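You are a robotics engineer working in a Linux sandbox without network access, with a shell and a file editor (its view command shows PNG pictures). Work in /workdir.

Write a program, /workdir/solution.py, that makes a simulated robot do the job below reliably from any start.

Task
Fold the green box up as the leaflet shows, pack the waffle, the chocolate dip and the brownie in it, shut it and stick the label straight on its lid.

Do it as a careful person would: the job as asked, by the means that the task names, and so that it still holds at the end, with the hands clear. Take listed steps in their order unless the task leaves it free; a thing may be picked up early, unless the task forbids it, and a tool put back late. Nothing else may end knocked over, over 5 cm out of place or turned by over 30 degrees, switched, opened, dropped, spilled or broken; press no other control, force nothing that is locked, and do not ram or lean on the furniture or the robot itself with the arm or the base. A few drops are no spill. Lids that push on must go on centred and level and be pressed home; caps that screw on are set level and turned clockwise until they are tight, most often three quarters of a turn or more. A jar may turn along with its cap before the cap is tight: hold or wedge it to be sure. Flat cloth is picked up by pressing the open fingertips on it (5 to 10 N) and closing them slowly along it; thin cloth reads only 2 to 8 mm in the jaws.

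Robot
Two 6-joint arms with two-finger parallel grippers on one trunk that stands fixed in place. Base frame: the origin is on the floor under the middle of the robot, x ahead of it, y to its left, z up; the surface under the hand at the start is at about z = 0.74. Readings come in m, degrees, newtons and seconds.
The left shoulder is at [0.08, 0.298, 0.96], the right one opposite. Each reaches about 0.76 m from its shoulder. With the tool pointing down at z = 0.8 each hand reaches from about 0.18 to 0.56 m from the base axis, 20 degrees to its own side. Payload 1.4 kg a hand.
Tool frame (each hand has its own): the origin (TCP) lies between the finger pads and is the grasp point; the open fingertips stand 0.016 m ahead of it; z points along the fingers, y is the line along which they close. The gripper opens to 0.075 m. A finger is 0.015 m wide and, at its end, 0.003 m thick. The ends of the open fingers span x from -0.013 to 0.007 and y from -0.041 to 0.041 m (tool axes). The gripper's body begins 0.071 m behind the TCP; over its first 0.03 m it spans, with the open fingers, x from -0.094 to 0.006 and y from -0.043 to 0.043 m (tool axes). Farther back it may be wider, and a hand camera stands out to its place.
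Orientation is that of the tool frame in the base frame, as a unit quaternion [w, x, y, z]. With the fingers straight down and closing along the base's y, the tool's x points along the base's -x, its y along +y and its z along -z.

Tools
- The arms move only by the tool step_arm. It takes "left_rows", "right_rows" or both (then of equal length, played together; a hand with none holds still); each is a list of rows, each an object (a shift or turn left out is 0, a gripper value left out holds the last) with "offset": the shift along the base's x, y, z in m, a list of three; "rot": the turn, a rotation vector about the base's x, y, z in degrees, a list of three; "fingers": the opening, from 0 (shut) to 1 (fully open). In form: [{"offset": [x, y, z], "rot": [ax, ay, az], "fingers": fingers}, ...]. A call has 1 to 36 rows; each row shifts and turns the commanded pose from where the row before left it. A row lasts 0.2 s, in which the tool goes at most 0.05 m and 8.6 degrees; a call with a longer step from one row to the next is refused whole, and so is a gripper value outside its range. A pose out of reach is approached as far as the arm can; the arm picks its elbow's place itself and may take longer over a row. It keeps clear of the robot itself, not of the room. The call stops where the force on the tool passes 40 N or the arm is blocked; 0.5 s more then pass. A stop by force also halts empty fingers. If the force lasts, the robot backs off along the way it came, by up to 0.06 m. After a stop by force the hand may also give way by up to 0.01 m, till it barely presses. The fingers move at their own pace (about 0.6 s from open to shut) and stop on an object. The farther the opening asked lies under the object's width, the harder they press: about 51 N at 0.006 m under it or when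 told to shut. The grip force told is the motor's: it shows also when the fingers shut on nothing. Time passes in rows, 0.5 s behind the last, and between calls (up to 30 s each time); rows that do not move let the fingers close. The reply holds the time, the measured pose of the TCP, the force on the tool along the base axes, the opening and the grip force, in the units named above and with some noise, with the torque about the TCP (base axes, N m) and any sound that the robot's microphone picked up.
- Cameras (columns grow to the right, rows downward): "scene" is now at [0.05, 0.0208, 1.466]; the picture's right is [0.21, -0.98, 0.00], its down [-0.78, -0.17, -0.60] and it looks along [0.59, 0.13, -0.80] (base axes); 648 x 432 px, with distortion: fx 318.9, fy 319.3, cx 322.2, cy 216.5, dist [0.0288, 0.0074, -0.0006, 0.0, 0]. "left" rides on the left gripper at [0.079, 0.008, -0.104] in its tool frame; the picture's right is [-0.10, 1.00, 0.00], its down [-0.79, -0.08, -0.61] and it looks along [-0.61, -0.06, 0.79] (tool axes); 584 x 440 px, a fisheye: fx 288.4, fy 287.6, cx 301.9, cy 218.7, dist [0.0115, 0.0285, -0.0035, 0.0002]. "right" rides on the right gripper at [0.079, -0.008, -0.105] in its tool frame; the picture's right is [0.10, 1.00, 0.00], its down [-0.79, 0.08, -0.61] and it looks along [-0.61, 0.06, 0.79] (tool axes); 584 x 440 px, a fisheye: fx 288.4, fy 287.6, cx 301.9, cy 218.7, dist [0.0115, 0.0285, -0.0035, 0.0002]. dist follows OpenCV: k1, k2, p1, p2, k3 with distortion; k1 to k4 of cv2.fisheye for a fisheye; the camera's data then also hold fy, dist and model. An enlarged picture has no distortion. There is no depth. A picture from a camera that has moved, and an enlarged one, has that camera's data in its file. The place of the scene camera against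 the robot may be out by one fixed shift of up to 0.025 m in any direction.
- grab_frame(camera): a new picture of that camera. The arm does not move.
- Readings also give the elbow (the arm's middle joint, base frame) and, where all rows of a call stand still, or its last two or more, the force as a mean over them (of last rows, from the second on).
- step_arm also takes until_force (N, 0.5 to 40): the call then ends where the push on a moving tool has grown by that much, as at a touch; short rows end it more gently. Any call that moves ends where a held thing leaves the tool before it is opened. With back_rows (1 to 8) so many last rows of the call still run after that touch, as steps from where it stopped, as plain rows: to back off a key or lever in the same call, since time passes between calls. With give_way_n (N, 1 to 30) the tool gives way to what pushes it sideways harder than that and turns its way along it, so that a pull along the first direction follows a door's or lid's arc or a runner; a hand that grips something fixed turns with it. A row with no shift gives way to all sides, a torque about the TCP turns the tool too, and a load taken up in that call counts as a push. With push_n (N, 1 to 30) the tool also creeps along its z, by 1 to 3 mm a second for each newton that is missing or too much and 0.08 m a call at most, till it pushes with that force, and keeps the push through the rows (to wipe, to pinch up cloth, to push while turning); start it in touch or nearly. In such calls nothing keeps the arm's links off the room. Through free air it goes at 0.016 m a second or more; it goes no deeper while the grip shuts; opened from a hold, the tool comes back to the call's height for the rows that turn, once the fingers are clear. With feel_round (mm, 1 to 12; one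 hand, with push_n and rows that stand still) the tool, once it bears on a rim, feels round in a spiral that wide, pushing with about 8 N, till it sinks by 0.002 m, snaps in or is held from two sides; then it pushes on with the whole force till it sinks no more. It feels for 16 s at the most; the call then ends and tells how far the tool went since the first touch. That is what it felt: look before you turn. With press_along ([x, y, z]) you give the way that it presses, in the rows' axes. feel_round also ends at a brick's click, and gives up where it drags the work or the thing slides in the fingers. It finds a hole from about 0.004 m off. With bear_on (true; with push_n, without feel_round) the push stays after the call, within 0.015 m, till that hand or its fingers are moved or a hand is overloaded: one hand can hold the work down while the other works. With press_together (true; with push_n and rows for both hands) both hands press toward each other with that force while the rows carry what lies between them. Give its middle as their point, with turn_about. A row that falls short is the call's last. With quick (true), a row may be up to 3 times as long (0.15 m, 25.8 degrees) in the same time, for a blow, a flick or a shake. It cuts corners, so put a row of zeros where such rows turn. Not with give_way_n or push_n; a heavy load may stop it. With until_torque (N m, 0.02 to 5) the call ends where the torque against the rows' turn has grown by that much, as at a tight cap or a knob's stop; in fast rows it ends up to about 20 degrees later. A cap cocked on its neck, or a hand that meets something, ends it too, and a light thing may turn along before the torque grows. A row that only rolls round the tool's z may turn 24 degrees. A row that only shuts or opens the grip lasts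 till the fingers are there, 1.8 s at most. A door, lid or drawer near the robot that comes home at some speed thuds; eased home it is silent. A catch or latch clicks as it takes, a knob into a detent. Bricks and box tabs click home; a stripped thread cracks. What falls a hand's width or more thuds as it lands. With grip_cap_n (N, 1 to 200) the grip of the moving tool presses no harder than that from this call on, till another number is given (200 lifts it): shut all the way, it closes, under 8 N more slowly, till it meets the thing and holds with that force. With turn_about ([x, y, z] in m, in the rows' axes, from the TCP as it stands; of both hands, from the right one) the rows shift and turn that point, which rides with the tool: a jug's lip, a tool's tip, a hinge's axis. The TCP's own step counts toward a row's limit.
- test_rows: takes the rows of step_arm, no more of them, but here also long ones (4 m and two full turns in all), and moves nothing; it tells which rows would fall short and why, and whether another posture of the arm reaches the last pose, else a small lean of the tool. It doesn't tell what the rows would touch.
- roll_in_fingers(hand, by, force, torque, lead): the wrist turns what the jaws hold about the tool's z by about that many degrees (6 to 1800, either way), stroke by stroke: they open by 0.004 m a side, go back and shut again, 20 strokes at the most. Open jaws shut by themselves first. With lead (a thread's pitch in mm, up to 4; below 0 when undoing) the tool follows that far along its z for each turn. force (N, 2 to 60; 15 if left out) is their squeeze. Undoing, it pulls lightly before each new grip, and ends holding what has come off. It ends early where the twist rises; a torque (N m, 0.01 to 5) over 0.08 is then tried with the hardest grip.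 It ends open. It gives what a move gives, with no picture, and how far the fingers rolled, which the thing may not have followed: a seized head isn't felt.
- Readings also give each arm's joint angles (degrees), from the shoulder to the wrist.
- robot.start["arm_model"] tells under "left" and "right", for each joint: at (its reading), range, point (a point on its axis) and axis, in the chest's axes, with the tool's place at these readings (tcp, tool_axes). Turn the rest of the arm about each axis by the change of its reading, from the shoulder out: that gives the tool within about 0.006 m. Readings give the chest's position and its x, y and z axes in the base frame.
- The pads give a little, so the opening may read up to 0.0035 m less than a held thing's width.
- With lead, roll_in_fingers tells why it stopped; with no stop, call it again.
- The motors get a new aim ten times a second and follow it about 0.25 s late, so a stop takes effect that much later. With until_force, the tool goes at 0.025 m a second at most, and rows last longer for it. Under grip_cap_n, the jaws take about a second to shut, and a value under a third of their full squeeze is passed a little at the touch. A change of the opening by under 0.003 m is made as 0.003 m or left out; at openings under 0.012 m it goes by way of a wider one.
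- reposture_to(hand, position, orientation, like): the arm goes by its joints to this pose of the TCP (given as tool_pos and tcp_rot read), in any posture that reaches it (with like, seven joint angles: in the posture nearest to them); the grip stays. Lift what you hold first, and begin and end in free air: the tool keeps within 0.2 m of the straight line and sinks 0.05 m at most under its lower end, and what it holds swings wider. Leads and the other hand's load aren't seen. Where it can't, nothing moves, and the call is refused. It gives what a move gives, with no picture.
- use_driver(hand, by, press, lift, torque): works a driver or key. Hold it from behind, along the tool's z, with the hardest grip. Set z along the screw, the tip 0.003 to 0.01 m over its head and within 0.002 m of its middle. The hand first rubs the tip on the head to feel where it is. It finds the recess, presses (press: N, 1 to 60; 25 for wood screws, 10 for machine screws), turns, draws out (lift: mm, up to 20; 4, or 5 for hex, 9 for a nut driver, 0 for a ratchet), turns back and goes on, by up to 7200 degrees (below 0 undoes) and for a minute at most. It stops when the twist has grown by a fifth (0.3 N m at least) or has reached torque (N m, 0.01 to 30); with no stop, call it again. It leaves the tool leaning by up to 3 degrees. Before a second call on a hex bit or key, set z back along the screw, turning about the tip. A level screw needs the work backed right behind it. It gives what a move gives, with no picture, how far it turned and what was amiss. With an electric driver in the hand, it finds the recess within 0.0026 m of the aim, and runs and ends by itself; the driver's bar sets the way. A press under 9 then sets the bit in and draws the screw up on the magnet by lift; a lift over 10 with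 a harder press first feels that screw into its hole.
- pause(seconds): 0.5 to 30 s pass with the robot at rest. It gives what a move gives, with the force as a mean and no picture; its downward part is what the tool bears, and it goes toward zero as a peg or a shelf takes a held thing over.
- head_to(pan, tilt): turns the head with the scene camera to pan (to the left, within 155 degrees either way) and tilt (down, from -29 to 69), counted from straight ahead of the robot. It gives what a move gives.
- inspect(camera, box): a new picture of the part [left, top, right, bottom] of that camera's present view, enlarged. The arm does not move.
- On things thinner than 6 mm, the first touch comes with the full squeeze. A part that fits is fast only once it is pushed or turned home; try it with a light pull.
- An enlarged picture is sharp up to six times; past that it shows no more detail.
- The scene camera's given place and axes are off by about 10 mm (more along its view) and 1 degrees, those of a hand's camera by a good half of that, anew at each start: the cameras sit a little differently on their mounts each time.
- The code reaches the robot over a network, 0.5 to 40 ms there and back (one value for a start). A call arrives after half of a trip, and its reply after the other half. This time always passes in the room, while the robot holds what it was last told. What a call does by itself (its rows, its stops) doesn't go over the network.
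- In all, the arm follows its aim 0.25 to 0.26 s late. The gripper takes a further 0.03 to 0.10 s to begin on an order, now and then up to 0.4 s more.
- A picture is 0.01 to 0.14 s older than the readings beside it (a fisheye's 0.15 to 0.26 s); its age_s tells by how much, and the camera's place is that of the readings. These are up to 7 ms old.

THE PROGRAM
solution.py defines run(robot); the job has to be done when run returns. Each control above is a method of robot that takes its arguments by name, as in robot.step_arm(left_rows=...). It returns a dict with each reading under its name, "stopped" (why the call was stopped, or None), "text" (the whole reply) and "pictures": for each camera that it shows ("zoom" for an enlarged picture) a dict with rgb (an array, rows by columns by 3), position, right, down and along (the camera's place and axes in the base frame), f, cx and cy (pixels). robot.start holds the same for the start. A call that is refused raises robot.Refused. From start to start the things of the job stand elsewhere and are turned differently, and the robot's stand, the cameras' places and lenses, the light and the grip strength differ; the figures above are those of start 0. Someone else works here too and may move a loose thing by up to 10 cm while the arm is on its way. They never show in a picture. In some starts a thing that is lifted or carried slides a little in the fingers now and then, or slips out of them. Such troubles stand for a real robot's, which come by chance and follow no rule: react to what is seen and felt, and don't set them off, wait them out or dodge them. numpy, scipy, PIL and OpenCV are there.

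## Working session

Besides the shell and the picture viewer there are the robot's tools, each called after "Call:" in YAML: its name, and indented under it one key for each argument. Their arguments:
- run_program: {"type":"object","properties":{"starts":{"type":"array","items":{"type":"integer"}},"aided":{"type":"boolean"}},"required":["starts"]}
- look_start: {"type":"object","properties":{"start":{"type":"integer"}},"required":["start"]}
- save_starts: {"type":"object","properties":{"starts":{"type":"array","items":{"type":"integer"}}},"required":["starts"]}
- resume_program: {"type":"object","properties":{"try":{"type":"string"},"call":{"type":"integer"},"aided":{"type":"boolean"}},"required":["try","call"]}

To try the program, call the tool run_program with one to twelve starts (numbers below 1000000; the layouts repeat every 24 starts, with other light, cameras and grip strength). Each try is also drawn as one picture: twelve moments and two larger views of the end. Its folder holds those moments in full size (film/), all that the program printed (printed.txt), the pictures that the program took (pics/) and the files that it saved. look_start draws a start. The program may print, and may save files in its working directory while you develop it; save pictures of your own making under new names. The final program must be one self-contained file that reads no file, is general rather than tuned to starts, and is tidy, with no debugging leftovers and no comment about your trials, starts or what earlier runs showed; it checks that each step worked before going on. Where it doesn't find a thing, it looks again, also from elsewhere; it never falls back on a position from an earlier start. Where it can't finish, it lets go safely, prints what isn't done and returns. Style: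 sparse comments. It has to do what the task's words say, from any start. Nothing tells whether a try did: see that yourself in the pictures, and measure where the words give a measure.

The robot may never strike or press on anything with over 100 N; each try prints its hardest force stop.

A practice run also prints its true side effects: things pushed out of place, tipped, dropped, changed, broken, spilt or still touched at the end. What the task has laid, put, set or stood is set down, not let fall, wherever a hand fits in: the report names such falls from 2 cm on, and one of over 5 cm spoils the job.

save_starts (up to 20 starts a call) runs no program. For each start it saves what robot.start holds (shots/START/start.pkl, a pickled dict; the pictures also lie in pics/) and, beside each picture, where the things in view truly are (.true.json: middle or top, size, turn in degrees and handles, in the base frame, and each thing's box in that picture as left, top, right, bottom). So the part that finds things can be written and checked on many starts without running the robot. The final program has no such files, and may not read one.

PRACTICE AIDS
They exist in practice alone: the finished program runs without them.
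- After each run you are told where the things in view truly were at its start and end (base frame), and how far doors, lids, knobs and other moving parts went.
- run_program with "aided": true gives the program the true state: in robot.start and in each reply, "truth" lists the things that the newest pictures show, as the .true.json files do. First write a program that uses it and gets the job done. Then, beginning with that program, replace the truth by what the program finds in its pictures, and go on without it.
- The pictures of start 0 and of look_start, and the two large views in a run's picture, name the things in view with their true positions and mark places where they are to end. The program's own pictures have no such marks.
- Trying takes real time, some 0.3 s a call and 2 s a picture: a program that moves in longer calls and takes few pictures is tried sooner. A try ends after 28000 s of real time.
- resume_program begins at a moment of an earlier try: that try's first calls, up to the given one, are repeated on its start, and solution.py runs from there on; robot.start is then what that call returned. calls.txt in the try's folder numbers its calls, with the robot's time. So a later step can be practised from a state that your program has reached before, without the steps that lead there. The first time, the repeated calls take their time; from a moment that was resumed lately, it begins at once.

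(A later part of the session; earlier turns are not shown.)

```bash
cd /workdir && cat src/60_fold.py
```

```text
# ---------------------------------------------------------------- folding

class Folder(Arranger):
    """Moves that fold the box. Places are in mm in the box frame; s is -1 on the left and 1 on the right."""

    def at(self, tip, along, camera=(0, -1, 0), finger=None, width=OPEN):
        """Tool pose; with `finger` (a direction), the tip of the finger on that side goes to `tip`."""
        T = tool(mm(*tip), along, camera)
        if finger is not None:
            T = T @ pose([0, -width / 2 * np.sign(T[:3, 1] @ finger), 0])
        return self.B @ T

    def on_panel(self, name, angles, tip, along, camera):
        return panel_poses(self.B, angles)[name] @ tool(mm(*tip), along, camera)

    def spot(self, name, point, **angles):
        """A point of a panel, in the box frame, with some creases at other angles than they are now."""
        return apply(panel_poses(np.eye(4), {**self.angles, **angles})[name], mm(*point)) * 1000

    def turning(self, T, point, axis, torque):
        """The force at the fingertips that puts this torque on a crease."""
        axis = self.force(*axis)
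        lever = apply(T, TIP) - apply(self.B, mm(*point))
        lever -= axis * (lever @ axis)
        return torque * np.cross(axis, lever) / (lever @ lever)

    def hold(self, arm, spot=None, along=None):
        """Keeps a fingertip pressed on the box's floor, anew if the box has moved under it."""
        if spot is None:
            spot, along = ((30, 20, 0), (-0.55, 0, -1)) if arm is self.right else ((-16, 14, 0), (0.4, 0.6, -1))

        def press(arm):
            T = self.at(spot, along)
            self.approach(arm, raised(T, 0.012), 0.0, tolerance=0.003)
            self.go({arm: T}, step=0.004)
            self.bear({arm: [0, 0, -17]})
            self.bear({arm: [0, 0, -17 + np.clip(arm.force[2] - 24, 0, 4)]}, 1)

        for _ in range(4):
            if arm.load[2] < -12 and np.linalg.norm((apply(inv(self.B) @ arm.T, TIP) - mm(*spot))[:2]) < 0.012:
                return
            if arm.load.any():
                self.let_go(arm, 0.03)
            self.put_back()
            self.trying(press, arm)
            self.look()
        raise Trouble("the box can't be held down")

    def put_back(self):
        """Slides the half-folded box back to its place: by its front wall, or with two fingertips while that is low."""
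        for _ in range(3):
            d, a = gap(self.B, self.place)
            if d < 0.018 and a < 9:
                return
            self.park()
            if self.angles["front"] > 60:
                self.trying(self.tow, self.right)
            else:
                self.trying(self.drag, self.drag_paths([self.place]))
            self.park()
            self.look()

    def tow(self, arm):
        self.approach(arm, self.on_panel("front", self.angles, (arm.side * 35, -104, -0.8), (-arm.side * 0.2, 1, 0), (arm.side, 0, 0)), 0.5)
        self.grip(arm, 0.0, grip_cap_n=35)
        self.turn_box(arm, self.place)
        self.release(arm, 0.03)

    def turn_box(self, arm, goal):
        """Slides the box to `goal` by the wall that this hand holds."""
        held = inv(self.B) @ arm.T
        self.play({arm: [arm.T] * 2}, loads={arm: [0, 0, -3]})
        self.go({arm: [B @ held for B in line(self.B, goal, 0.012, 5)]}, tolerance=0.003)
        self.B = arm.T @ inv(held)

    def let_go(self, arm, up=0.11):
        self.bear({arm: np.zeros(3)}, 3)
        self.go({arm: raised(arm.goal, up)})

    def edge_stroke(self, arm, crease, v, edge, stages):
        """Catches a side flap's edge with one pad and takes it through stages of (places, inward force).

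        Places are counted outward and up from the crease. At first only friction lifts the edge."""
        s, holder, (x, z) = arm.side, self.other(arm), edge
        hold, harder = holder.load.copy(), self.attempt % 3
        least = np.clip(np.degrees((self.to_feeder(apply(self.B, mm(s * 242, v, 0))) - 0.048) / OPEN), 1, 6 - 5 * (self.attempt % 4 == 3))

        def pad(x, z):
            return arm.eased(self.at((s * (crease + x), v, z), (-s * tan(np.interp(x, [110, 135], [7, least])), 0, -1),
                                     finger=(s, 0, 0)), self.B[:3, 0])

        def push(points, newtons, step, down=0):
            inward = self.force(-s * newtons, 0, 0)
            self.go({arm: [pad(*p) for p in points]}, step=step,
                    loads={arm: inward - [0, 0, down], holder: hold - 0.45 * inward})

        if z < 16:
            down = 3.5 + 0.7 * harder
            self.approach(arm, pad(x + 10, 5), 1.0, tolerance=0.005)
            if arm.lag[2] < -0.008:
                raise Stopped("a finger has landed on something")
            push([(x + 9, -2), (x + 6, -3)], 0, 0.003, down)
            push([(x + 2, -3), (x - 2, -3)], 7, 0.003, down)
            push([(x - 3, -3), (x - 4, -3)], 9.5 + harder, 0.003, down - 0.5)
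            push([(x - 2, max(7, z)), polar(15, np.hypot(x, z) - 2)], 7 + harder, 0.003)
        else:
            self.approach(arm, pad(x + 14, max(3, z - 22)), 1.0, tolerance=0.005)
            push([(x - 4, max(3, z - 22))], 3, 0.004)
        for points, newtons in stages:
            points = [p for p in points if p[0] < x - 3]
            if points:
                push(points, newtons if z < 16 else min(newtons, 3), 0.006 if newtons else 0.009)
        return pad

    def crease_back_ear(self, arm):
        pad = self.edge_stroke(arm, 100, 84, polar(self.angles["bear" + "LR"[arm.side > 0]], 56.3), (
            ([polar(a, 52) for a in (20, 28, 36)], 6), ([(34, 31), (26, 31)], 3.5), ([polar(a, 40) for a in (62, 75)], 0.5),
            ([polar(a, 42) for a in range(85, 176, 10)], 0)))
        self.bear({arm: [0, 0, -6]}, 7)
        self.trace("flat", arm)
        self.go({arm: [pad(*polar(a, r)) for a, r in ((160, 44), (130, 46), (100, 50), (80, 60), (80, 90))]},
                step=0.015, loads={arm: np.zeros(3)})

    def lift_front_ear(self, arm):
        pad = self.edge_stroke(arm, 100, -90, polar(self.angles["fear" + "LR"[arm.side > 0]], 56.3), (
            ([polar(a, 52) for a in (20, 24, 28)], 2.8), ([polar(a, 45) for a in (34, 47)], 0), ([polar(47, 45)], 0)))
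        self.go({arm: [pad(62, 25), pad(66, 60)]}, step=0.012)

    def lift_front_wall(self, arm):
        """Takes the raised ear as a handle, bends the front wall up by it and lays the ear flat again."""
        s, name = arm.side, "fear" + "LR"[arm.side > 0]

        def leaning(wall, lean):
            return self.on_panel(name, {"front": wall, name: 55}, (s * 126, -92, -0.8), (-s, tan(lean), 0), (0, -1, 0))

        lean = max((12, 15, 18, 21), key=lambda lean: min(arm.comfort(leaning(wall, lean))[1] for wall in (0, 56)))
        T = leaning(0, lean)
        lower = apply(inv(self.B), apply(T, TIP) - 0.015 * T[:3, 1] * np.sign(T[2, 1])) * 1000

        def under(x, z):
            return shifted(T, self.force(s * (100 + x) - lower[0], 0, z - lower[2]) / 1000)

        self.approach(arm, under(68, 5), 0.4, tolerance=0.003)
        self.go({arm: [under(50, 5), under(40, 8), T]}, step=0.006)
        self.grip(arm, 0.0)
        self.go({arm: [leaning(a, lean) for a in (10, 20, 30, 40, 50, 56, 45, 35, 25)]}, turn=4)
        self.grip(arm, 0.4)
        self.go({arm: arm.goal @ pose([0, 0, -0.045])})

    def flatten_front_ear(self, arm):
        s, name = arm.side, "fear" + "LR"[arm.side > 0]
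        wall = self.angles["front"] - 4

        def tip(w):
            p = apply(panel_poses(np.eye(4), {"front": wall, name: w})[name], mm(s * 146, -100, 1)) * 1000
            return self.at(p, (-s * 0.25, 0, -1))

        self.approach(arm, tip(45), 0.0, tolerance=None)
        self.go({arm: [tip(w) for w in (30, 15, 0, -8, -8, 15, 45)]}, step=0.005)

    def overbend_front_wall(self, arm):
        s = arm.side

        def tip(x, z, lean):
            return self.at((s * 42, -61.6 - x, z), (-s * 0.2, tan(lean), -1), (s, 0, 0))

        def arc(angles, radius, lean, torque):
            path = [tip(*polar(a, radius), lean) for a in angles]
            self.go({arm: path}, step=0.005 if angles[0] > 100 else 0.008, loads={arm: self.turning(path[-1], (0, -61.6, 0), (-1, 0, 0), torque)})

        first = self.angles["front"]
        x, z = polar(first, 67.7)
        self.approach(arm, tip(x + 18, max(6, z - 22), 19), 0.0, tolerance=0.004)
        self.go({arm: tip(x - 3, max(6, z - 22), 24)}, step=0.006)
        for angles in ((20, 35), (50, 65), (80, 95), (110, 125)):
            if angles[0] > first - 5:
                arc(angles, 54, 24, 0.3 if angles[0] > 1.6 * first else 0.08)
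        arc((135, 145), 56, 15, 0.4)
        for torque in (0.9, 1.15, 1.35, 1.5):
            arc((163,), 56, 15, torque)
            if np.linalg.norm(arm.force) > 30:
                break
        self.bear({arm: arm.load}, 12)
        self.trace("flat", arm)
        self.go({arm: [tip(*polar(a, 54), 15) for a in (155, 140)]}, step=0.01, loads={arm: np.zeros(3)})
        self.go({arm: [tip(*polar(a, 54), 15) for a in (120, 100, 85)] + [tip(25, 60, 10), tip(25, 100, 10)]}, step=0.015)

    def crease_front_ear(self, arm):
        """Sweeps the upright ear round with a fingertip, low down so that the wall isn't pushed over."""
        s, wall = arm.side, min(self.angles["front"], 86) - 4

        def tip(w, up=0, off=4):
            (c, n), roll = polar(w, 1), np.interp(w, [10, 90], [70, 50])
            front, out = np.interp(w, [0, 40, 100, 150], [0.6, 0.45, 0, -0.3]), np.interp(w, [0, 60, 120, 170], [0, 0.25, 0.3, 0.2])
            ahead, inward = polar(roll, 1)
            z = 11 + up + max(0, 35 * n * np.cos(np.radians(wall)))
            return self.at((s * (100 + 35 * c + off * n), -61.6 + 35 * n - off * c, z), (-s * out, front, -1),
                           (-s * inward, -ahead, -front * ahead - out * inward))

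        first = self.angles["fear" + "LR"[s > 0]] - 8
        self.approach(arm, tip(first, off=15), 0.0, tolerance=0.004)
        for last, newtons in ((30, 1), (90, 1.3), (150, 2.2), (180, 2.5)):
            if last > first:
                c, n = polar(last, newtons)
                self.go({arm: [tip(w) for w in np.linspace(first, last, int(last - first) // 10 + 2)]}, step=0.01,
                        loads={arm: self.force(-s * n, c, 0)})
                first = last
        self.trace("flat", arm)
        self.go({arm: [tip(w, up) for w, up in ((160, 0), (140, 15), (115, 35), (95, 55), (80, 85))]}, step=0.015,
                loads={arm: np.zeros(3)})

    def side_edge(self, side):
        u, _, z = self.spot("inner" + "LR"[side > 0], (side * 242.5, 0, 0))
        return side * u - 103.3, z

    def lift_side(self, arm):
        pad = self.edge_stroke(arm, 103.3, 0, self.side_edge(arm.side), (
            ([(126, 41), (116, 46)], 4 + self.attempt % 3), ([(100, 52), (86, 59)], 2), ([polar(45, 102), polar(55, 104)], 0.5),
            ([polar(a, r) for a, r in ((65, 108), (75, 112), (87, 116), (99, 118))], 0)))
        self.bear({arm: np.zeros(3)})
        self.trace("up", arm)
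        self.go({arm: [pad(*polar(a, r)) for a, r in ((70, 120), (55, 126), (42, 140), (40, 165), (50, 190))]}, step=0.02)

    def raise_back_wall(self, arm):
        """Pinches the back ear's corner and carries it round: the hand turns with it at first, then the ear pivots between the pads."""
        s, name, holder = arm.side, "bear" + "LR"[arm.side > 0], self.other(arm)
        first, ear = self.angles["back"], self.angles[name]

        def pinch(wall, lean):
            """The ear is turned in a little on the way, so that the fingers pass the front ear."""
            square, turned = (panel_poses(self.B, {"back": wall, name: w})[name] for w in (90, np.interp(wall, [45, 80], [min(ear, 95), 110])))
            T = tool(apply(square, mm(s * 144, 104, -0.8)), self.force(0, tan(lean), -1), self.force(0, -1, 0))
            return turned @ inv(square) @ T @ pose(mm(-1, 0, 8))

        lean = next((lean for lean in range(4, 30, 2) if arm.comfort(pinch(first, lean))[0][2] > np.radians(49)), 30)
        self.approach(arm, raised(pinch(first, lean), 0.03), 0.6, tolerance=0.002)
        self.go({arm: pinch(first, lean)}, step=0.005, tolerance=0.002)
        if np.linalg.norm(arm.lag) > 0.008:
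            raise Stopped("the jaws have missed the back ear")
        self.grip(arm, 0.0, grip_cap_n=22)
        hold = min(22.5, -holder.load[2] + 6)
        self.bear({holder: [0, 0, -hold]}, 4)
        rigid, torque, last = first + 40 - lean, 0.65, first
        for wall in [first + 8, rigid] + [wall for wall in (34, 46, 60, 75, 88) if wall > rigid + 7] + [96]:
            path = [pinch(w, np.interp(w, [first, rigid], [lean, 39.5])) for w in np.linspace(last, wall, 4)[1:]]
            pull = self.turning(path[-1], (0, 61.6, 0), (1, 0, 0), torque if wall > rigid else 0.3)
            load = pull + 10 * (wall > rigid) * unit(np.cross(self.force(1, 0, 0), pull))
            self.go({arm: path}, step=0.005, loads={arm: load, holder: [*(-0.5 * load[:2]), -hold if wall < 70 else -15]})
            self.trace("wall %d %.2f" % (wall, torque), arm)
            torque, last = np.clip(torque + 8 * (wall > rigid) * arm.lag @ unit(pull), 0.45, 1.1), wall
        self.grip(arm, 0.0, grip_cap_n=30)
        self.play({arm: [arm.T] * 3}, loads={arm: [0, 0, -13], holder: np.zeros(3)})

    def trim_back_wall(self, arm):
        """Leaves the held back wall just short of upright: any farther in, the lid's wing would catch the side flap."""
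        for _ in range(6):
            by = 88 - self.angles["back"] - max(0, self.angles["lid"] + 1)
            if -2 < by < 2.5 or by > 35:
                break
            T = hinge(apply(self.B, mm(0, 61.6, 0)), self.B[:3, 0], np.radians(by + (by > 0))) @ arm.T
            if by > 0:
                T = hinge(T[:3, 3], self.B[:3, 0], min(0, np.radians(45) - np.arccos(-T[2, 2]))) @ T
                self.go({arm: [T] * 3}, step=0.003, loads={arm: self.force(0, -min(4.5, 0.5 + 0.35 * by), -14 - min(4, 0.5 * by))})
                self.play({arm: [arm.T] * 3}, loads={arm: [0, 0, -14]})
            else:
                self.go({arm: [T] * 3}, step=0.003, loads={arm: arm.load + self.turning(T, (0, 61.6, 0), (1, 0, 0), max(0.03 * by, -0.12))})
            self.look("back")
        self.grip(arm, 0.0, grip_cap_n=40)
        square = hinge(apply(self.B, mm(arm.side * 100, 61.6, 0)), (0, 0, arm.side), np.radians(8))
        self.go({arm: square @ arm.goal}, turn=3)

    def right_front_wall(self, arm):
        """Pushes the front wall nearly upright, from outside or inside; any farther in, it would catch the side flaps."""
        way = np.sign(88 - self.angles["front"])

        def tip(wall):
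            return self.at((arm.side * 62, -62.4 - 5.5 * way - 47 * tan(90 - wall), 47), (-arm.side * 0.2, tan(11 + 14 * way), -1), (arm.side, 0, 0))

        clear = shifted(tip(self.angles["front"]), self.force(0, -0.016 * way, 0))
        self.approach(arm, clear, 0.0, tolerance=0.003)
        self.go({arm: tip(86.5 + 1.5 * way * self.attempt)}, step=0.004, tolerance=0.001)
        self.trace("righted", arm)
        self.go({arm: [clear, raised(clear, 0.05)]}, step=0.012)

    def roll_side(self, arm):
        """One fingertip pushes the side up and over; the other keeps the outer wall upright while the flap goes in."""
        s, c, holder = arm.side, "LR"[arm.side > 0], self.other(arm)
        hold, self.clicks = holder.load * [0, 0, 1], 0

        def tip(a, z, lean, width):
            return self.at((s * a, 18, z), (-s * tan(lean), tan(36), -1), finger=(-s, 0, 0), width=width / 1000)

        def about(centre, radius, angle, lean, width):
            return (*np.add(centre, polar(angle, radius)), lean, width)

        first, (a, z) = self.angles["outer" + c], self.side_edge(s)
        fresh = first + self.angles["top" + c] + self.angles["inner" + c] < 105
        if fresh:
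            now = (a + 103.3 + 15, z - 20, 15, 14) if first < 62 else about((108, 0), 112, 75, 27, 54)
            stages = [([about((108, 0), 112, w, np.interp(w, [45, 80], [15, 30]), np.interp(w, [45, 90], [14, 62]))
                        for w in np.linspace(min(first + 8, 80), 90, 6)], 1.5, 0),
                      ([about((104, 68), 43, w, lean, 62) for w, lean in ((105, 34), (120, 40), (135, 45))], 3, 2)]
        else:
            x, z = polar(first, 68)
            now = (103.3 + max(a + 12, x - 30), max(z - 20, 12) + 49.5, 45, 70)
            stages = [([about(np.add((103.3, 0), polar(w, 52)), 70, 135, 45, 70) for w in np.linspace(first - 5, 84, 5)], 5, 0)]
        # Pressed near its root, the flap bends at the upper crease, which lets the tabs drop later.
        stages += [([(70, 87, 45, 48)], 8, 3), ([(76, 73, 38, 36)], 7, 8), ([(74, 63, 28, 34), (69, 50, 16, 37)], 6, 7),
                   ([(60, 34, 5, 45), (57, 24, -2, 49), (64, 16, -10, 50)], 3, 3)]
        self.approach(arm, tip(*now), now[3] / 1000 / OPEN, clear=0.16, tolerance=None)
        for points, inward, down in stages:
            rows, now = ramp([now] + points, (7, 7, 3, 4)), points[-1]
            push = self.force(-s * inward, 0, -down) * (1 if fresh else 0.4)
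            self.play({arm: [tip(*row) for row in rows]}, [row[3] / 1000 / OPEN for row in rows],
                      {arm: push, holder: hold - push * [0.5, 0.5, 0]}, grip_cap_n=200)
            self.trace("roll", arm)
            if arm.lag[2] < -0.022 or np.linalg.norm(arm.lag) > 0.025:
                raise Stopped("the side doesn't roll in")
        self.bear({arm: [0, 0, -2], holder: hold}, 2)
        self.grip(arm, 0.0, grip_cap_n=35)
        self.trace("shut", arm)
        for _ in range(2):
            if 0.017 < arm.width < 0.036:
                # The tabs are caught on the floor: squeeze again, lower down.
                self.grip(arm, (arm.width + 0.008) / OPEN, grip_cap_n=200)
                self.go({arm: [tip(64, 10, -10, 50)] * 3}, step=0.004, loads={arm: [0, 0, -9]})
                self.bear({arm: np.zeros(3)}, 2)
                self.grip(arm, 0.0)
                self.trace("again", arm)
        if not 0.006 < arm.width < 0.026:
            raise Stopped("the side wall is not between the jaws")
        self.grip(arm, 0.0, grip_cap_n=10)
        self.go({arm: tip(75, 22, 0, 50)}, step=0.004, turn=3, loads={arm: np.zeros(3)})
        self.bear({arm: [0, 0, -13]})
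        self.trace("down %s" % self.clicks, arm)
        self.press_ridge(arm)

    def press_ridge(self, arm):
        """Leans the jaws along the double wall till the palm presses its ridge and the tabs go home."""
        def astride(z):
            return self.at((arm.side * 100, 30, z), (0, tan(45), -1))

        self.grip(arm, 0.0, grip_cap_n=5)
        self.go({arm: astride(17)}, step=0.006, turn=3, loads={arm: np.zeros(3)})
        self.trace("leaned %s" % self.clicks, arm)
        arm.contact = PALM
        for newtons in (12, 19, 25, 30):
            self.go({arm: [astride(10)] * 3}, step=0.003, loads={arm: [0, 0, -newtons]})
            self.trace("palm %s" % self.clicks, arm)
            if arm.force[2] > 30:
                break
        load = arm.load
        for _ in range(3):
            if self.clicks >= 2:
                break
            # The tabs stand beside their slots: squeeze them over, and let go of them under the palm's push.
            self.go({arm: [astride(19)] * 2}, step=0.003, loads={arm: np.zeros(3)})
            self.grip(arm, 0.0, grip_cap_n=45)
            self.trace("again", arm)
            self.go({arm: [astride(10)] * 3}, step=0.003, loads={arm: 0.7 * load})
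            self.grip(arm, (arm.width + 0.0035) / OPEN)
            self.bear({arm: load}, 3)
            self.trace("palm %s" % self.clicks, arm)
```

```bash
cd /workdir && cat src/70_lid.py src/80_main.py
```

```text
# ---------------------------------------------------------------- shutting the lid

CLASP = 0.034


class Shutter(Folder):
    def bear_on_side(self, arm, roll=3):
        """Rolled inward a little, the jaws keep the box's other side on the table."""
        edge = apply(self.B, mm(arm.side * 103, 0, 0))
        self.play({arm: [hinge(edge, self.B[:3, 1], np.radians(-roll * arm.side)) @ arm.T] * 4}, loads={arm: [0, 0, -16]})

    def hold_side(self, arm, v=-22, z=45):
        """Keeps a side wall pinched and pressed down, anew if the jaws have slid."""
        def take(arm):
            poses = [self.at((arm.side * 99.5, v, z), (0, tan(lean), -1)) for v, lean in ((v, 42), (max(v, -4), 42), (max(v, -4), 32))]
            T = next((T for T in poses[:-1] if self.allowed([(arm, raised(T, 0.08), (0, 0, 0)), (arm, T, (0, 0, -18))])), poses[-1])
            note("hold", arm.hand, [P is T for P in poses].index(True))
            self.approach(arm, T, 0.42, clear=0.1)
            if np.linalg.norm(arm.lag) > 0.014:
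                raise Stopped("a finger has landed on the wall")
            self.grip(arm, 0.0, grip_cap_n=35)
            self.bear_on_side(arm)
            if not self.sight([]):
                self.bear_on_side(arm, 6)
                self.look()

        for _ in range(5):
            u, _, height = 1000 * apply(inv(self.B) @ arm.T, TIP)
            if arm.load[2] < -8 and abs(u - arm.side * 99.5) < 14 and abs(height - z) < 20 and 0.004 < arm.width < 0.025:
                return
            if gap(arm.goal, self.rest_pose(arm))[0] > 0.03:
                self.retire(arm)
                self.look()
            self.trying(take, arm)
        raise Trouble("the box can't be held by its side")

    def hold_in_place(self, arm):
        self.hold_side(arm)
        d, a = gap(self.B, self.last_place)
        if d > 0.022 or a > 8:
            self.turn_box(arm, self.last_place)
            self.bear_on_side(arm)
            self.look()

    def pinch_flap(self, arm, T, clear):
        self.approach(arm, T @ pose(mm(0, 0, -52)), 0.45, clear=clear, tolerance=None)
        self.go({arm: T}, step=0.012, tolerance=0.002)
        if np.linalg.norm(arm.lag) < 0.012:
            self.grip(arm, 0.0, grip_cap_n=35)
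        self.trace("pinched", arm)
        if not 0.0007 < arm.width < 0.006:
            raise Stopped("the jaws have missed the flap")

    def swing_wing(self, arm):
        """Pinches a wing and turns it about its crease, which puts no load on the lid's hinge."""
        s, name = arm.side, "wing" + "LR"[arm.side > 0]

        def pinch(w):
            return self.on_panel(name, {**self.angles, name: w}, (s * 121, 196, -0.8), (-s * tan(55), -1, 0), (s, 0, 0))

        first = self.angles[name]
        self.pinch_flap(arm, pinch(first), 0.19)
        self.go({arm: [pinch(w) for w in np.linspace(first, 105, 8)[1:]]}, turn=5)
        self.trace("swung", arm)
        self.go({arm: [pinch(w) for w in (90, 75, 60)]})
        self.grip(arm, 0.45, grip_cap_n=200)
        self.go({arm: arm.goal @ pose(mm(0, 0, -55))})

    def squeeze_wing(self, arm):
        """One finger pushes the wing past square; the jaws then press it flat on the lid."""
        s, holder, width = arm.side, self.other(arm), 0.068
        hold = holder.load.copy()
        lid = dict(self.angles)

        def jaws(u, ahead):
            return self.on_panel("lid", lid, (s * u, 196, ahead), (-s * tan(55), -1, 0), (s, 0, 0))

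        self.approach(arm, jaws(150, 2), width / OPEN, clear=0.19, tolerance=0.002)
        self.grip(arm, width / OPEN, grip_cap_n=20)
        for u, ahead, narrower, inward, back in ((105, 2, 0.068, 1.5, -0.5), (84, 1, 0.068, 3.5, 0.5), (68, -4, 0.06, 2, 1.8), (66, 3, 0.032, 0.5, 1)):
            path, push = through(arm.goal, [jaws(u, ahead)], 0.008 if u > 66 else 0.002), self.force(-s * inward, back, 0)
            self.play({arm: path}, np.linspace(width, narrower, len(path) + 1)[1:] / OPEN, {arm: push, holder: hold - 0.5 * push})
            width = narrower
            if u in (84, 68): self.trace("u%d" % u, arm)
            if u == 68:
                self.insist(arm, 0.006, 6, 2)
                self.trace("past", arm)
        self.play({arm: [jaws(66, 4)] * 3}, 0.009 / OPEN, {arm: np.zeros(3), holder: hold})
        self.grip(arm, 0.009 / OPEN)
        self.trace("squeezed", arm)
        self.grip(arm, 1.0, grip_cap_n=200)
        self.go({arm: [jaws(66, 32), jaws(150, 32)]}, step=0.012)

    def swing_tuck(self, arm):
        def pinch(w):
            return self.on_panel("tuck", {**self.angles, "tuck": w}, (arm.side * 50, 286, -0.8), (-arm.side * tan(50), -1, 0), (arm.side, 0, 0))

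        first = self.angles["tuck"]
        self.pinch_flap(arm, pinch(first), 0.2)
        self.go({arm: [pinch(w) for w in np.linspace(first, 83, 8)[1:]]}, turn=5, loads={arm: self.force(0, 1, -2)})
        self.bear({arm: self.force(0, -0.5, -3)}, 2)
        self.trace("swung", arm)

    def astride(self, arm, lid, depth, roll, width, off=0):
        """Jaws across the lid's end, the rear fingertip on the lid; roll tips the hand back from the lid's plane."""
        s = arm.side
        hand = rx(-roll) @ np.array([[-s * tan(35), -1, 0], [s, 0, 0]]).T
        T = self.on_panel("lid", {**self.angles, "lid": lid}, (s * 20, 249.1 - depth, -CARD * 1000 - off), *hand.T)
        return T @ pose([0, width / 2 * np.sign(T[:3, 1] @ self.force(0, -1, -0.5)), 0])

    def clasp_lid(self, arm):
        """Takes the bent tuck flap over from the other hand, pushes it down and squeezes it toward the lid."""
        other, width = self.other(arm), 0.062
        lid = np.degrees((61.6 - 37 - 1000 * apply(inv(self.B) @ other.T, TIP)[1]) / 119.4) + 1.57 * (90 - self.angles["back"])
        lid = min(lid, self.angles["lid"] + 2)

        def clasp(depth, width, off):
            path = line(arm.goal, self.astride(arm, lid, depth, 0, width, off), 0.004)
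            self.play({arm: path + path[-1:]}, width / OPEN)
            self.insist(arm, 0.005, 16)
            self.trace("clasped %s" % np.round(self.B[:3, :3].T @ arm.load, 1), arm)
            return arm.lag[2] > -0.01

        self.approach(arm, self.astride(arm, lid, -15, 0, width, 16), width / OPEN, clear=0.25, tolerance=0.002)
        self.go({arm: self.astride(arm, lid, -2, 0, width, 16)}, step=0.004)
        self.bear({arm: [0, 0, -4], other: np.zeros(3)}, 3)
        self.grip(other, 0.22, grip_cap_n=200)
        self.go({other: [shifted(other.goal, self.force(other.side * u, v, z) / 1000) for u, v, z in ((20, -18, 0), (35, -35, 5), (80, -35, 30))]})
        self.trace("handed", arm)
        for _ in range(3):
            if clasp(9, width, 16) and clasp(19, 0.055, 9):
                break
            # The rear finger stands on the lid's edge.
            lid -= 4
            self.go({arm: [self.astride(arm, lid + k, -6, 0, width, 16) for k in (4, 0, 0)]}, step=0.005, loads={arm: [0, 0, -3]})
        if not (arm.lag[2] > -0.01 and clasp(22, 0.044, 2) and clasp(24, CLASP, 0) and arm.squeeze < 5.5):
            raise Stopped("the jaws have not got over the tuck flap")

    def tuck_shows_unbent(self):
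        before = self.B, self.angles
        self.flat.discard("tuck")
        unbent = self.sight(["tuck"]) and self.angles["tuck"] < 70
        self.B, self.angles = before
        return unbent

    def lower_lid(self, arm):
        """Swings the clasped lid down, then rolls the hand over the rear fingertip so that the flap opens inside the box."""
        width = CLASP
        for lid, newtons in ((15, 6), (30, 4.5), (45, 2.5), (64, 1)):
            self.go({arm: self.astride(arm, lid, 24, 0, width)}, turn=4, loads={arm: [0, 0, -newtons]})
            self.trace("lid %d" % lid, arm)
            if np.linalg.norm(arm.lag) > 0.035:
                raise Stopped("the lid is caught")
        for lid, roll, wider, newtons in ((69, 20, 0.04, 3), (72, 42, 0.046, 4), (77, 70, 0.05, 5), (88, 88, 0.04, 7)):
            path = line(arm.goal, self.astride(arm, lid, 22, roll, wider), 0.005, 4)
            self.play({arm: path}, np.linspace(width, wider, len(path) + 1)[1:] / OPEN, {arm: [0, 0, -newtons]})
            width = wider
            self.trace("roll %d" % lid, arm)
        self.let_go(arm, 0.06)

    def press_lid(self, arm):
        def tip(lid):
            return self.at(self.spot("lid", (arm.side * 30, 228, -1.6), lid=lid, back=90), (-arm.side * 0.3, 0.15, -1))

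        first = min(self.angles["lid"], 88)
        self.approach(arm, raised(tip(first), 0.008), 0.0, clear=0.16, tolerance=0.002)
        self.go({arm: [tip(lid) for lid in np.linspace(first, 91, 4)]}, step=0.005, loads={arm: [0, 0, -2]})
        self.bear({arm: [0, 0, -12]})
        self.trace("pressed", arm)
        self.let_go(arm, 0.06)
# ---------------------------------------------------------------- the whole job

class Job(Labeller):
    def until(self, step, arm, crease, low, high=360, tries=10, hold=None):
        """Repeats a step, with the other hand holding the box, till this crease is seen between these angles."""
        for self.attempt in range(tries):
            if low < self.angles[crease] < high:
                return
            (hold or self.hold)(self.other(arm))
            self.trying(step, arm)
            self.park([arm])
            self.look(crease)
        if not low < self.angles[crease] < high:
            raise Trouble("the box's %s panel stays at %.0f degrees" % (crease, self.angles[crease]))

    def fold_left(self):
        L, R = self.arms
        self.until(self.crease_back_ear, L, "bearL", 83)
        if self.angles["front"] < 40:
            self.until(self.lift_front_ear, L, "fearL", 12)
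            self.until(self.lift_front_wall, L, "front", 15, tries=2)
            self.until(self.flatten_front_ear, L, "fearL", -90, 15)
        self.mark("wall20")
        if self.angles["fearL"] < 45:
            self.until(self.overbend_front_wall, L, "front", 83)
        self.until(self.crease_front_ear, L, "fearL", 84)
        self.until(self.lift_side, L, "outerL", 22)
        self.let_go(R)
        self.park([R])

    def fold_right(self):
        R = self.right
        self.until(self.crease_back_ear, R, "bearR", 83)
        self.until(self.crease_front_ear, R, "fearR", 84)
        self.until(self.lift_side, R, "outerR", 22)
        with suppress(Trouble):
            self.until(self.right_front_wall, R, "front", 84.5, 90.5, tries=4)

    def lock_side(self, arm):
        """Rolls a side in till both of its tabs are heard to click."""
        c, holder = "LR"[arm.side > 0], self.other(arm)
        for _ in range(5):
            if arm is self.left:
                self.hold_side(holder, 14, 24)
            done = self.trying(self.roll_side, arm)
            if done:
                self.release(arm, 0.022 if self.clicks >= 2 else 0.04)
            self.park([arm])
            if done and self.clicks >= 2:
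                return self.note_locked(c)
            if arm is self.left:
                self.release(holder)
                self.park([holder])
            self.look("outer%s top%s inner%s" % (c, c, c))
        raise Trouble("the %s side is not locked" % arm.hand)

    def note_locked(self, c):
        self.locked |= {name + c for name in ("outer", "top", "inner", "fear", "bear")}
        if {"outerL", "outerR"} <= self.locked:
            self.locked |= {"front", "back"}
        self.angles.update(dict.fromkeys(self.locked, 90.0), rocked=False)

    def stand_back_wall(self):
        """Ends with the back wall upright in the left hand."""
        L, R = self.arms
        for _ in range(4):
            self.hold(R, (-8, 3, 0), (-0.7, 0.6, -1))
            gripping = self.trying(self.raise_back_wall, L)
            self.release(R, 0, 0.12)
            self.park([R])
            self.look("back")
            if gripping and self.trying(self.trim_back_wall, L) and self.angles["back"] > 83:
                return
            self.release(L, back=0.07)
            self.park([L])
            self.look("back", "bearL")
        raise Trouble("the back wall is not up")

    def lock_sides(self):
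        L, R = self.arms
        if L.load.any():
            self.let_go(L)
            self.park([L])
        if "outerR" not in self.locked:
            self.stand_back_wall()
            self.mark("free")
            self.lock_side(R)
            self.release(L, 0.017, 0.07)
            self.park([L])
            self.look("outerL")
        self.mark("right")
        if "outerL" not in self.locked:
            self.lock_side(L)
        self.retire(R)
        self.look()

    def turn_for_packing(self):
        self.hold_side(self.left)
        self.turn_box(self.left, self.packing_place)
        self.release(self.left)
        self.park()
        self.look()

    def pack_food(self):
        for name in FOOD:
            filled = self.filled()
            for tries in range(11):
                self.survey()
                if name not in self.food:
                    break
                if tries == 10:
                    raise Trouble("the %s is not in the box" % name)
                if gap(self.B, self.packing_place) @ np.array([1, 0.002]) > 0.04:
                    self.turn_for_packing()
                if self.packing(name, self.food[name]):
                    self.trying(self.pack, name)
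                else:
                    self.trying(self.move_aside, name, apply(self.B, patch(mm(260, 200), 0.03)))
                self.park([self.left])
            self.packed.add(name)
            if self.filled() < filled + 0.0003:
                print("The %s is no longer outside the box, but doesn't show in it." % name)

    def fold_wing(self, arm):
        if self.angles["wing" + "LR"[arm.side > 0]] < 40:
            self.swing_wing(arm)
            self.park([arm])
            self.look("wing" + "LR"[arm.side > 0])
        self.squeeze_wing(arm)

    def fold_wings(self):
        for arm, wing in ((self.right, "wingR"), (self.left, "wingL")):
            if self.angles[wing] <= 87:
                self.retire(arm)
                self.look()
                self.until(self.fold_wing, arm, wing, 87, hold=self.hold_in_place)

    def shut_lid(self):
        L, R = self.arms
        for self.attempt in range(4):
            if self.angles["lid"] > 40:
                break
            self.hold_in_place(R)
            if self.trying(self.swing_tuck, L):
                self.release(R)
                if self.trying(self.clasp_lid, R):
                    self.park([L])
                    self.mark("clasped")
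                    if self.attempt == 3 or not self.tuck_shows_unbent():
                        self.trying(self.lower_lid, R)
                    else:
                        self.release(R, 0.03, 0.07)
                self.park([R])
            self.retire(L)
            self.look("lid")
        for _ in range(3 * (self.angles["lid"] > 40)):
            self.trying(self.press_lid, R)
            self.park([R])
            self.look("lid")
            if self.angles["lid"] > 88:
                return
        raise Trouble("the lid is not shut")

    def plans_for_label(self):
        """Turns the shut box a little first if one pinch can't well serve both at the feeder and on its lid."""
        def rating(B):
            return max((plan[0] for plan in self.label_plans(B)), default=-500)

        for _ in range(2):
            self.survey()
            now = rating(self.B)
            if now > -5:
                break
            then, arm = max(((rating(self.B @ pose(mm(0, 12, 0), rz(12 * arm.side))), arm) for arm in self.arms), key=lambda r: r[0])
            if then < now + 10:
                break
            self.trying(self.nudge, arm)
            self.park()
            self.look()
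        return self.label_plans(self.B)

    def stick_label(self):
        self.park()
        for self.attempt in range(7):
            if self.label_on_lid():
                self.trying(self.rub_label, self.right)
                self.park()
                return
            plans = self.plans_for_label()
            if not plans:
                raise Trouble("the label is out of reach")
            _, arm, take, lay, pins = plans[self.attempt // 2 % len(plans)]
            note("label plan", arm.hand, take, lay, len(plans))
            if self.trying(self.peel_label, arm, take):
                self.trying(self.lay_label, arm, lay, pins)
            self.park()
            self.look()
        raise Trouble("the label is not on the lid")

    def let_all_go(self):
        for arm in self.arms:
            with suppress(Trouble, self.robot.Refused):
                self.retire(arm)

    def persist(self, step):
        """Does a step; after trouble, both hands let go and it is taken up again from what is then seen."""
        for tries in range(3):
            try:
                if tries and self.B is not None:
                    self.look(*self.unseen, *["back"] * int("back" not in self.locked and self.angles["back"] > 20))
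                return step()
            except (Trouble, self.robot.Refused) as trouble:
                note("TROUBLE", trouble, re.findall(r", in (\w+)", traceback.format_exc()))
                self.let_all_go()
                if tries == 2:
                    raise Trouble(trouble)

    def work(self):
        tasks = {"fold the box": (self.get_bearings, self.survey, self.choose_place, self.arrange, self.fold_left, self.fold_right, self.lock_sides),
                 "pack the food": (self.turn_for_packing, self.pack_food),
                 "shut the box": (self.fold_wings, self.shut_lid),
                 "stick the label on": (self.stick_label,)}
        for k, steps in enumerate(tasks.values()):
            try:
                for step in steps:
                    self.persist(step)
            except Trouble as trouble:
                print("Not done: %s (%s)." % (", ".join(list(tasks)[k:]), trouble))
                return
        print("The box is packed, shut and labelled.")
```

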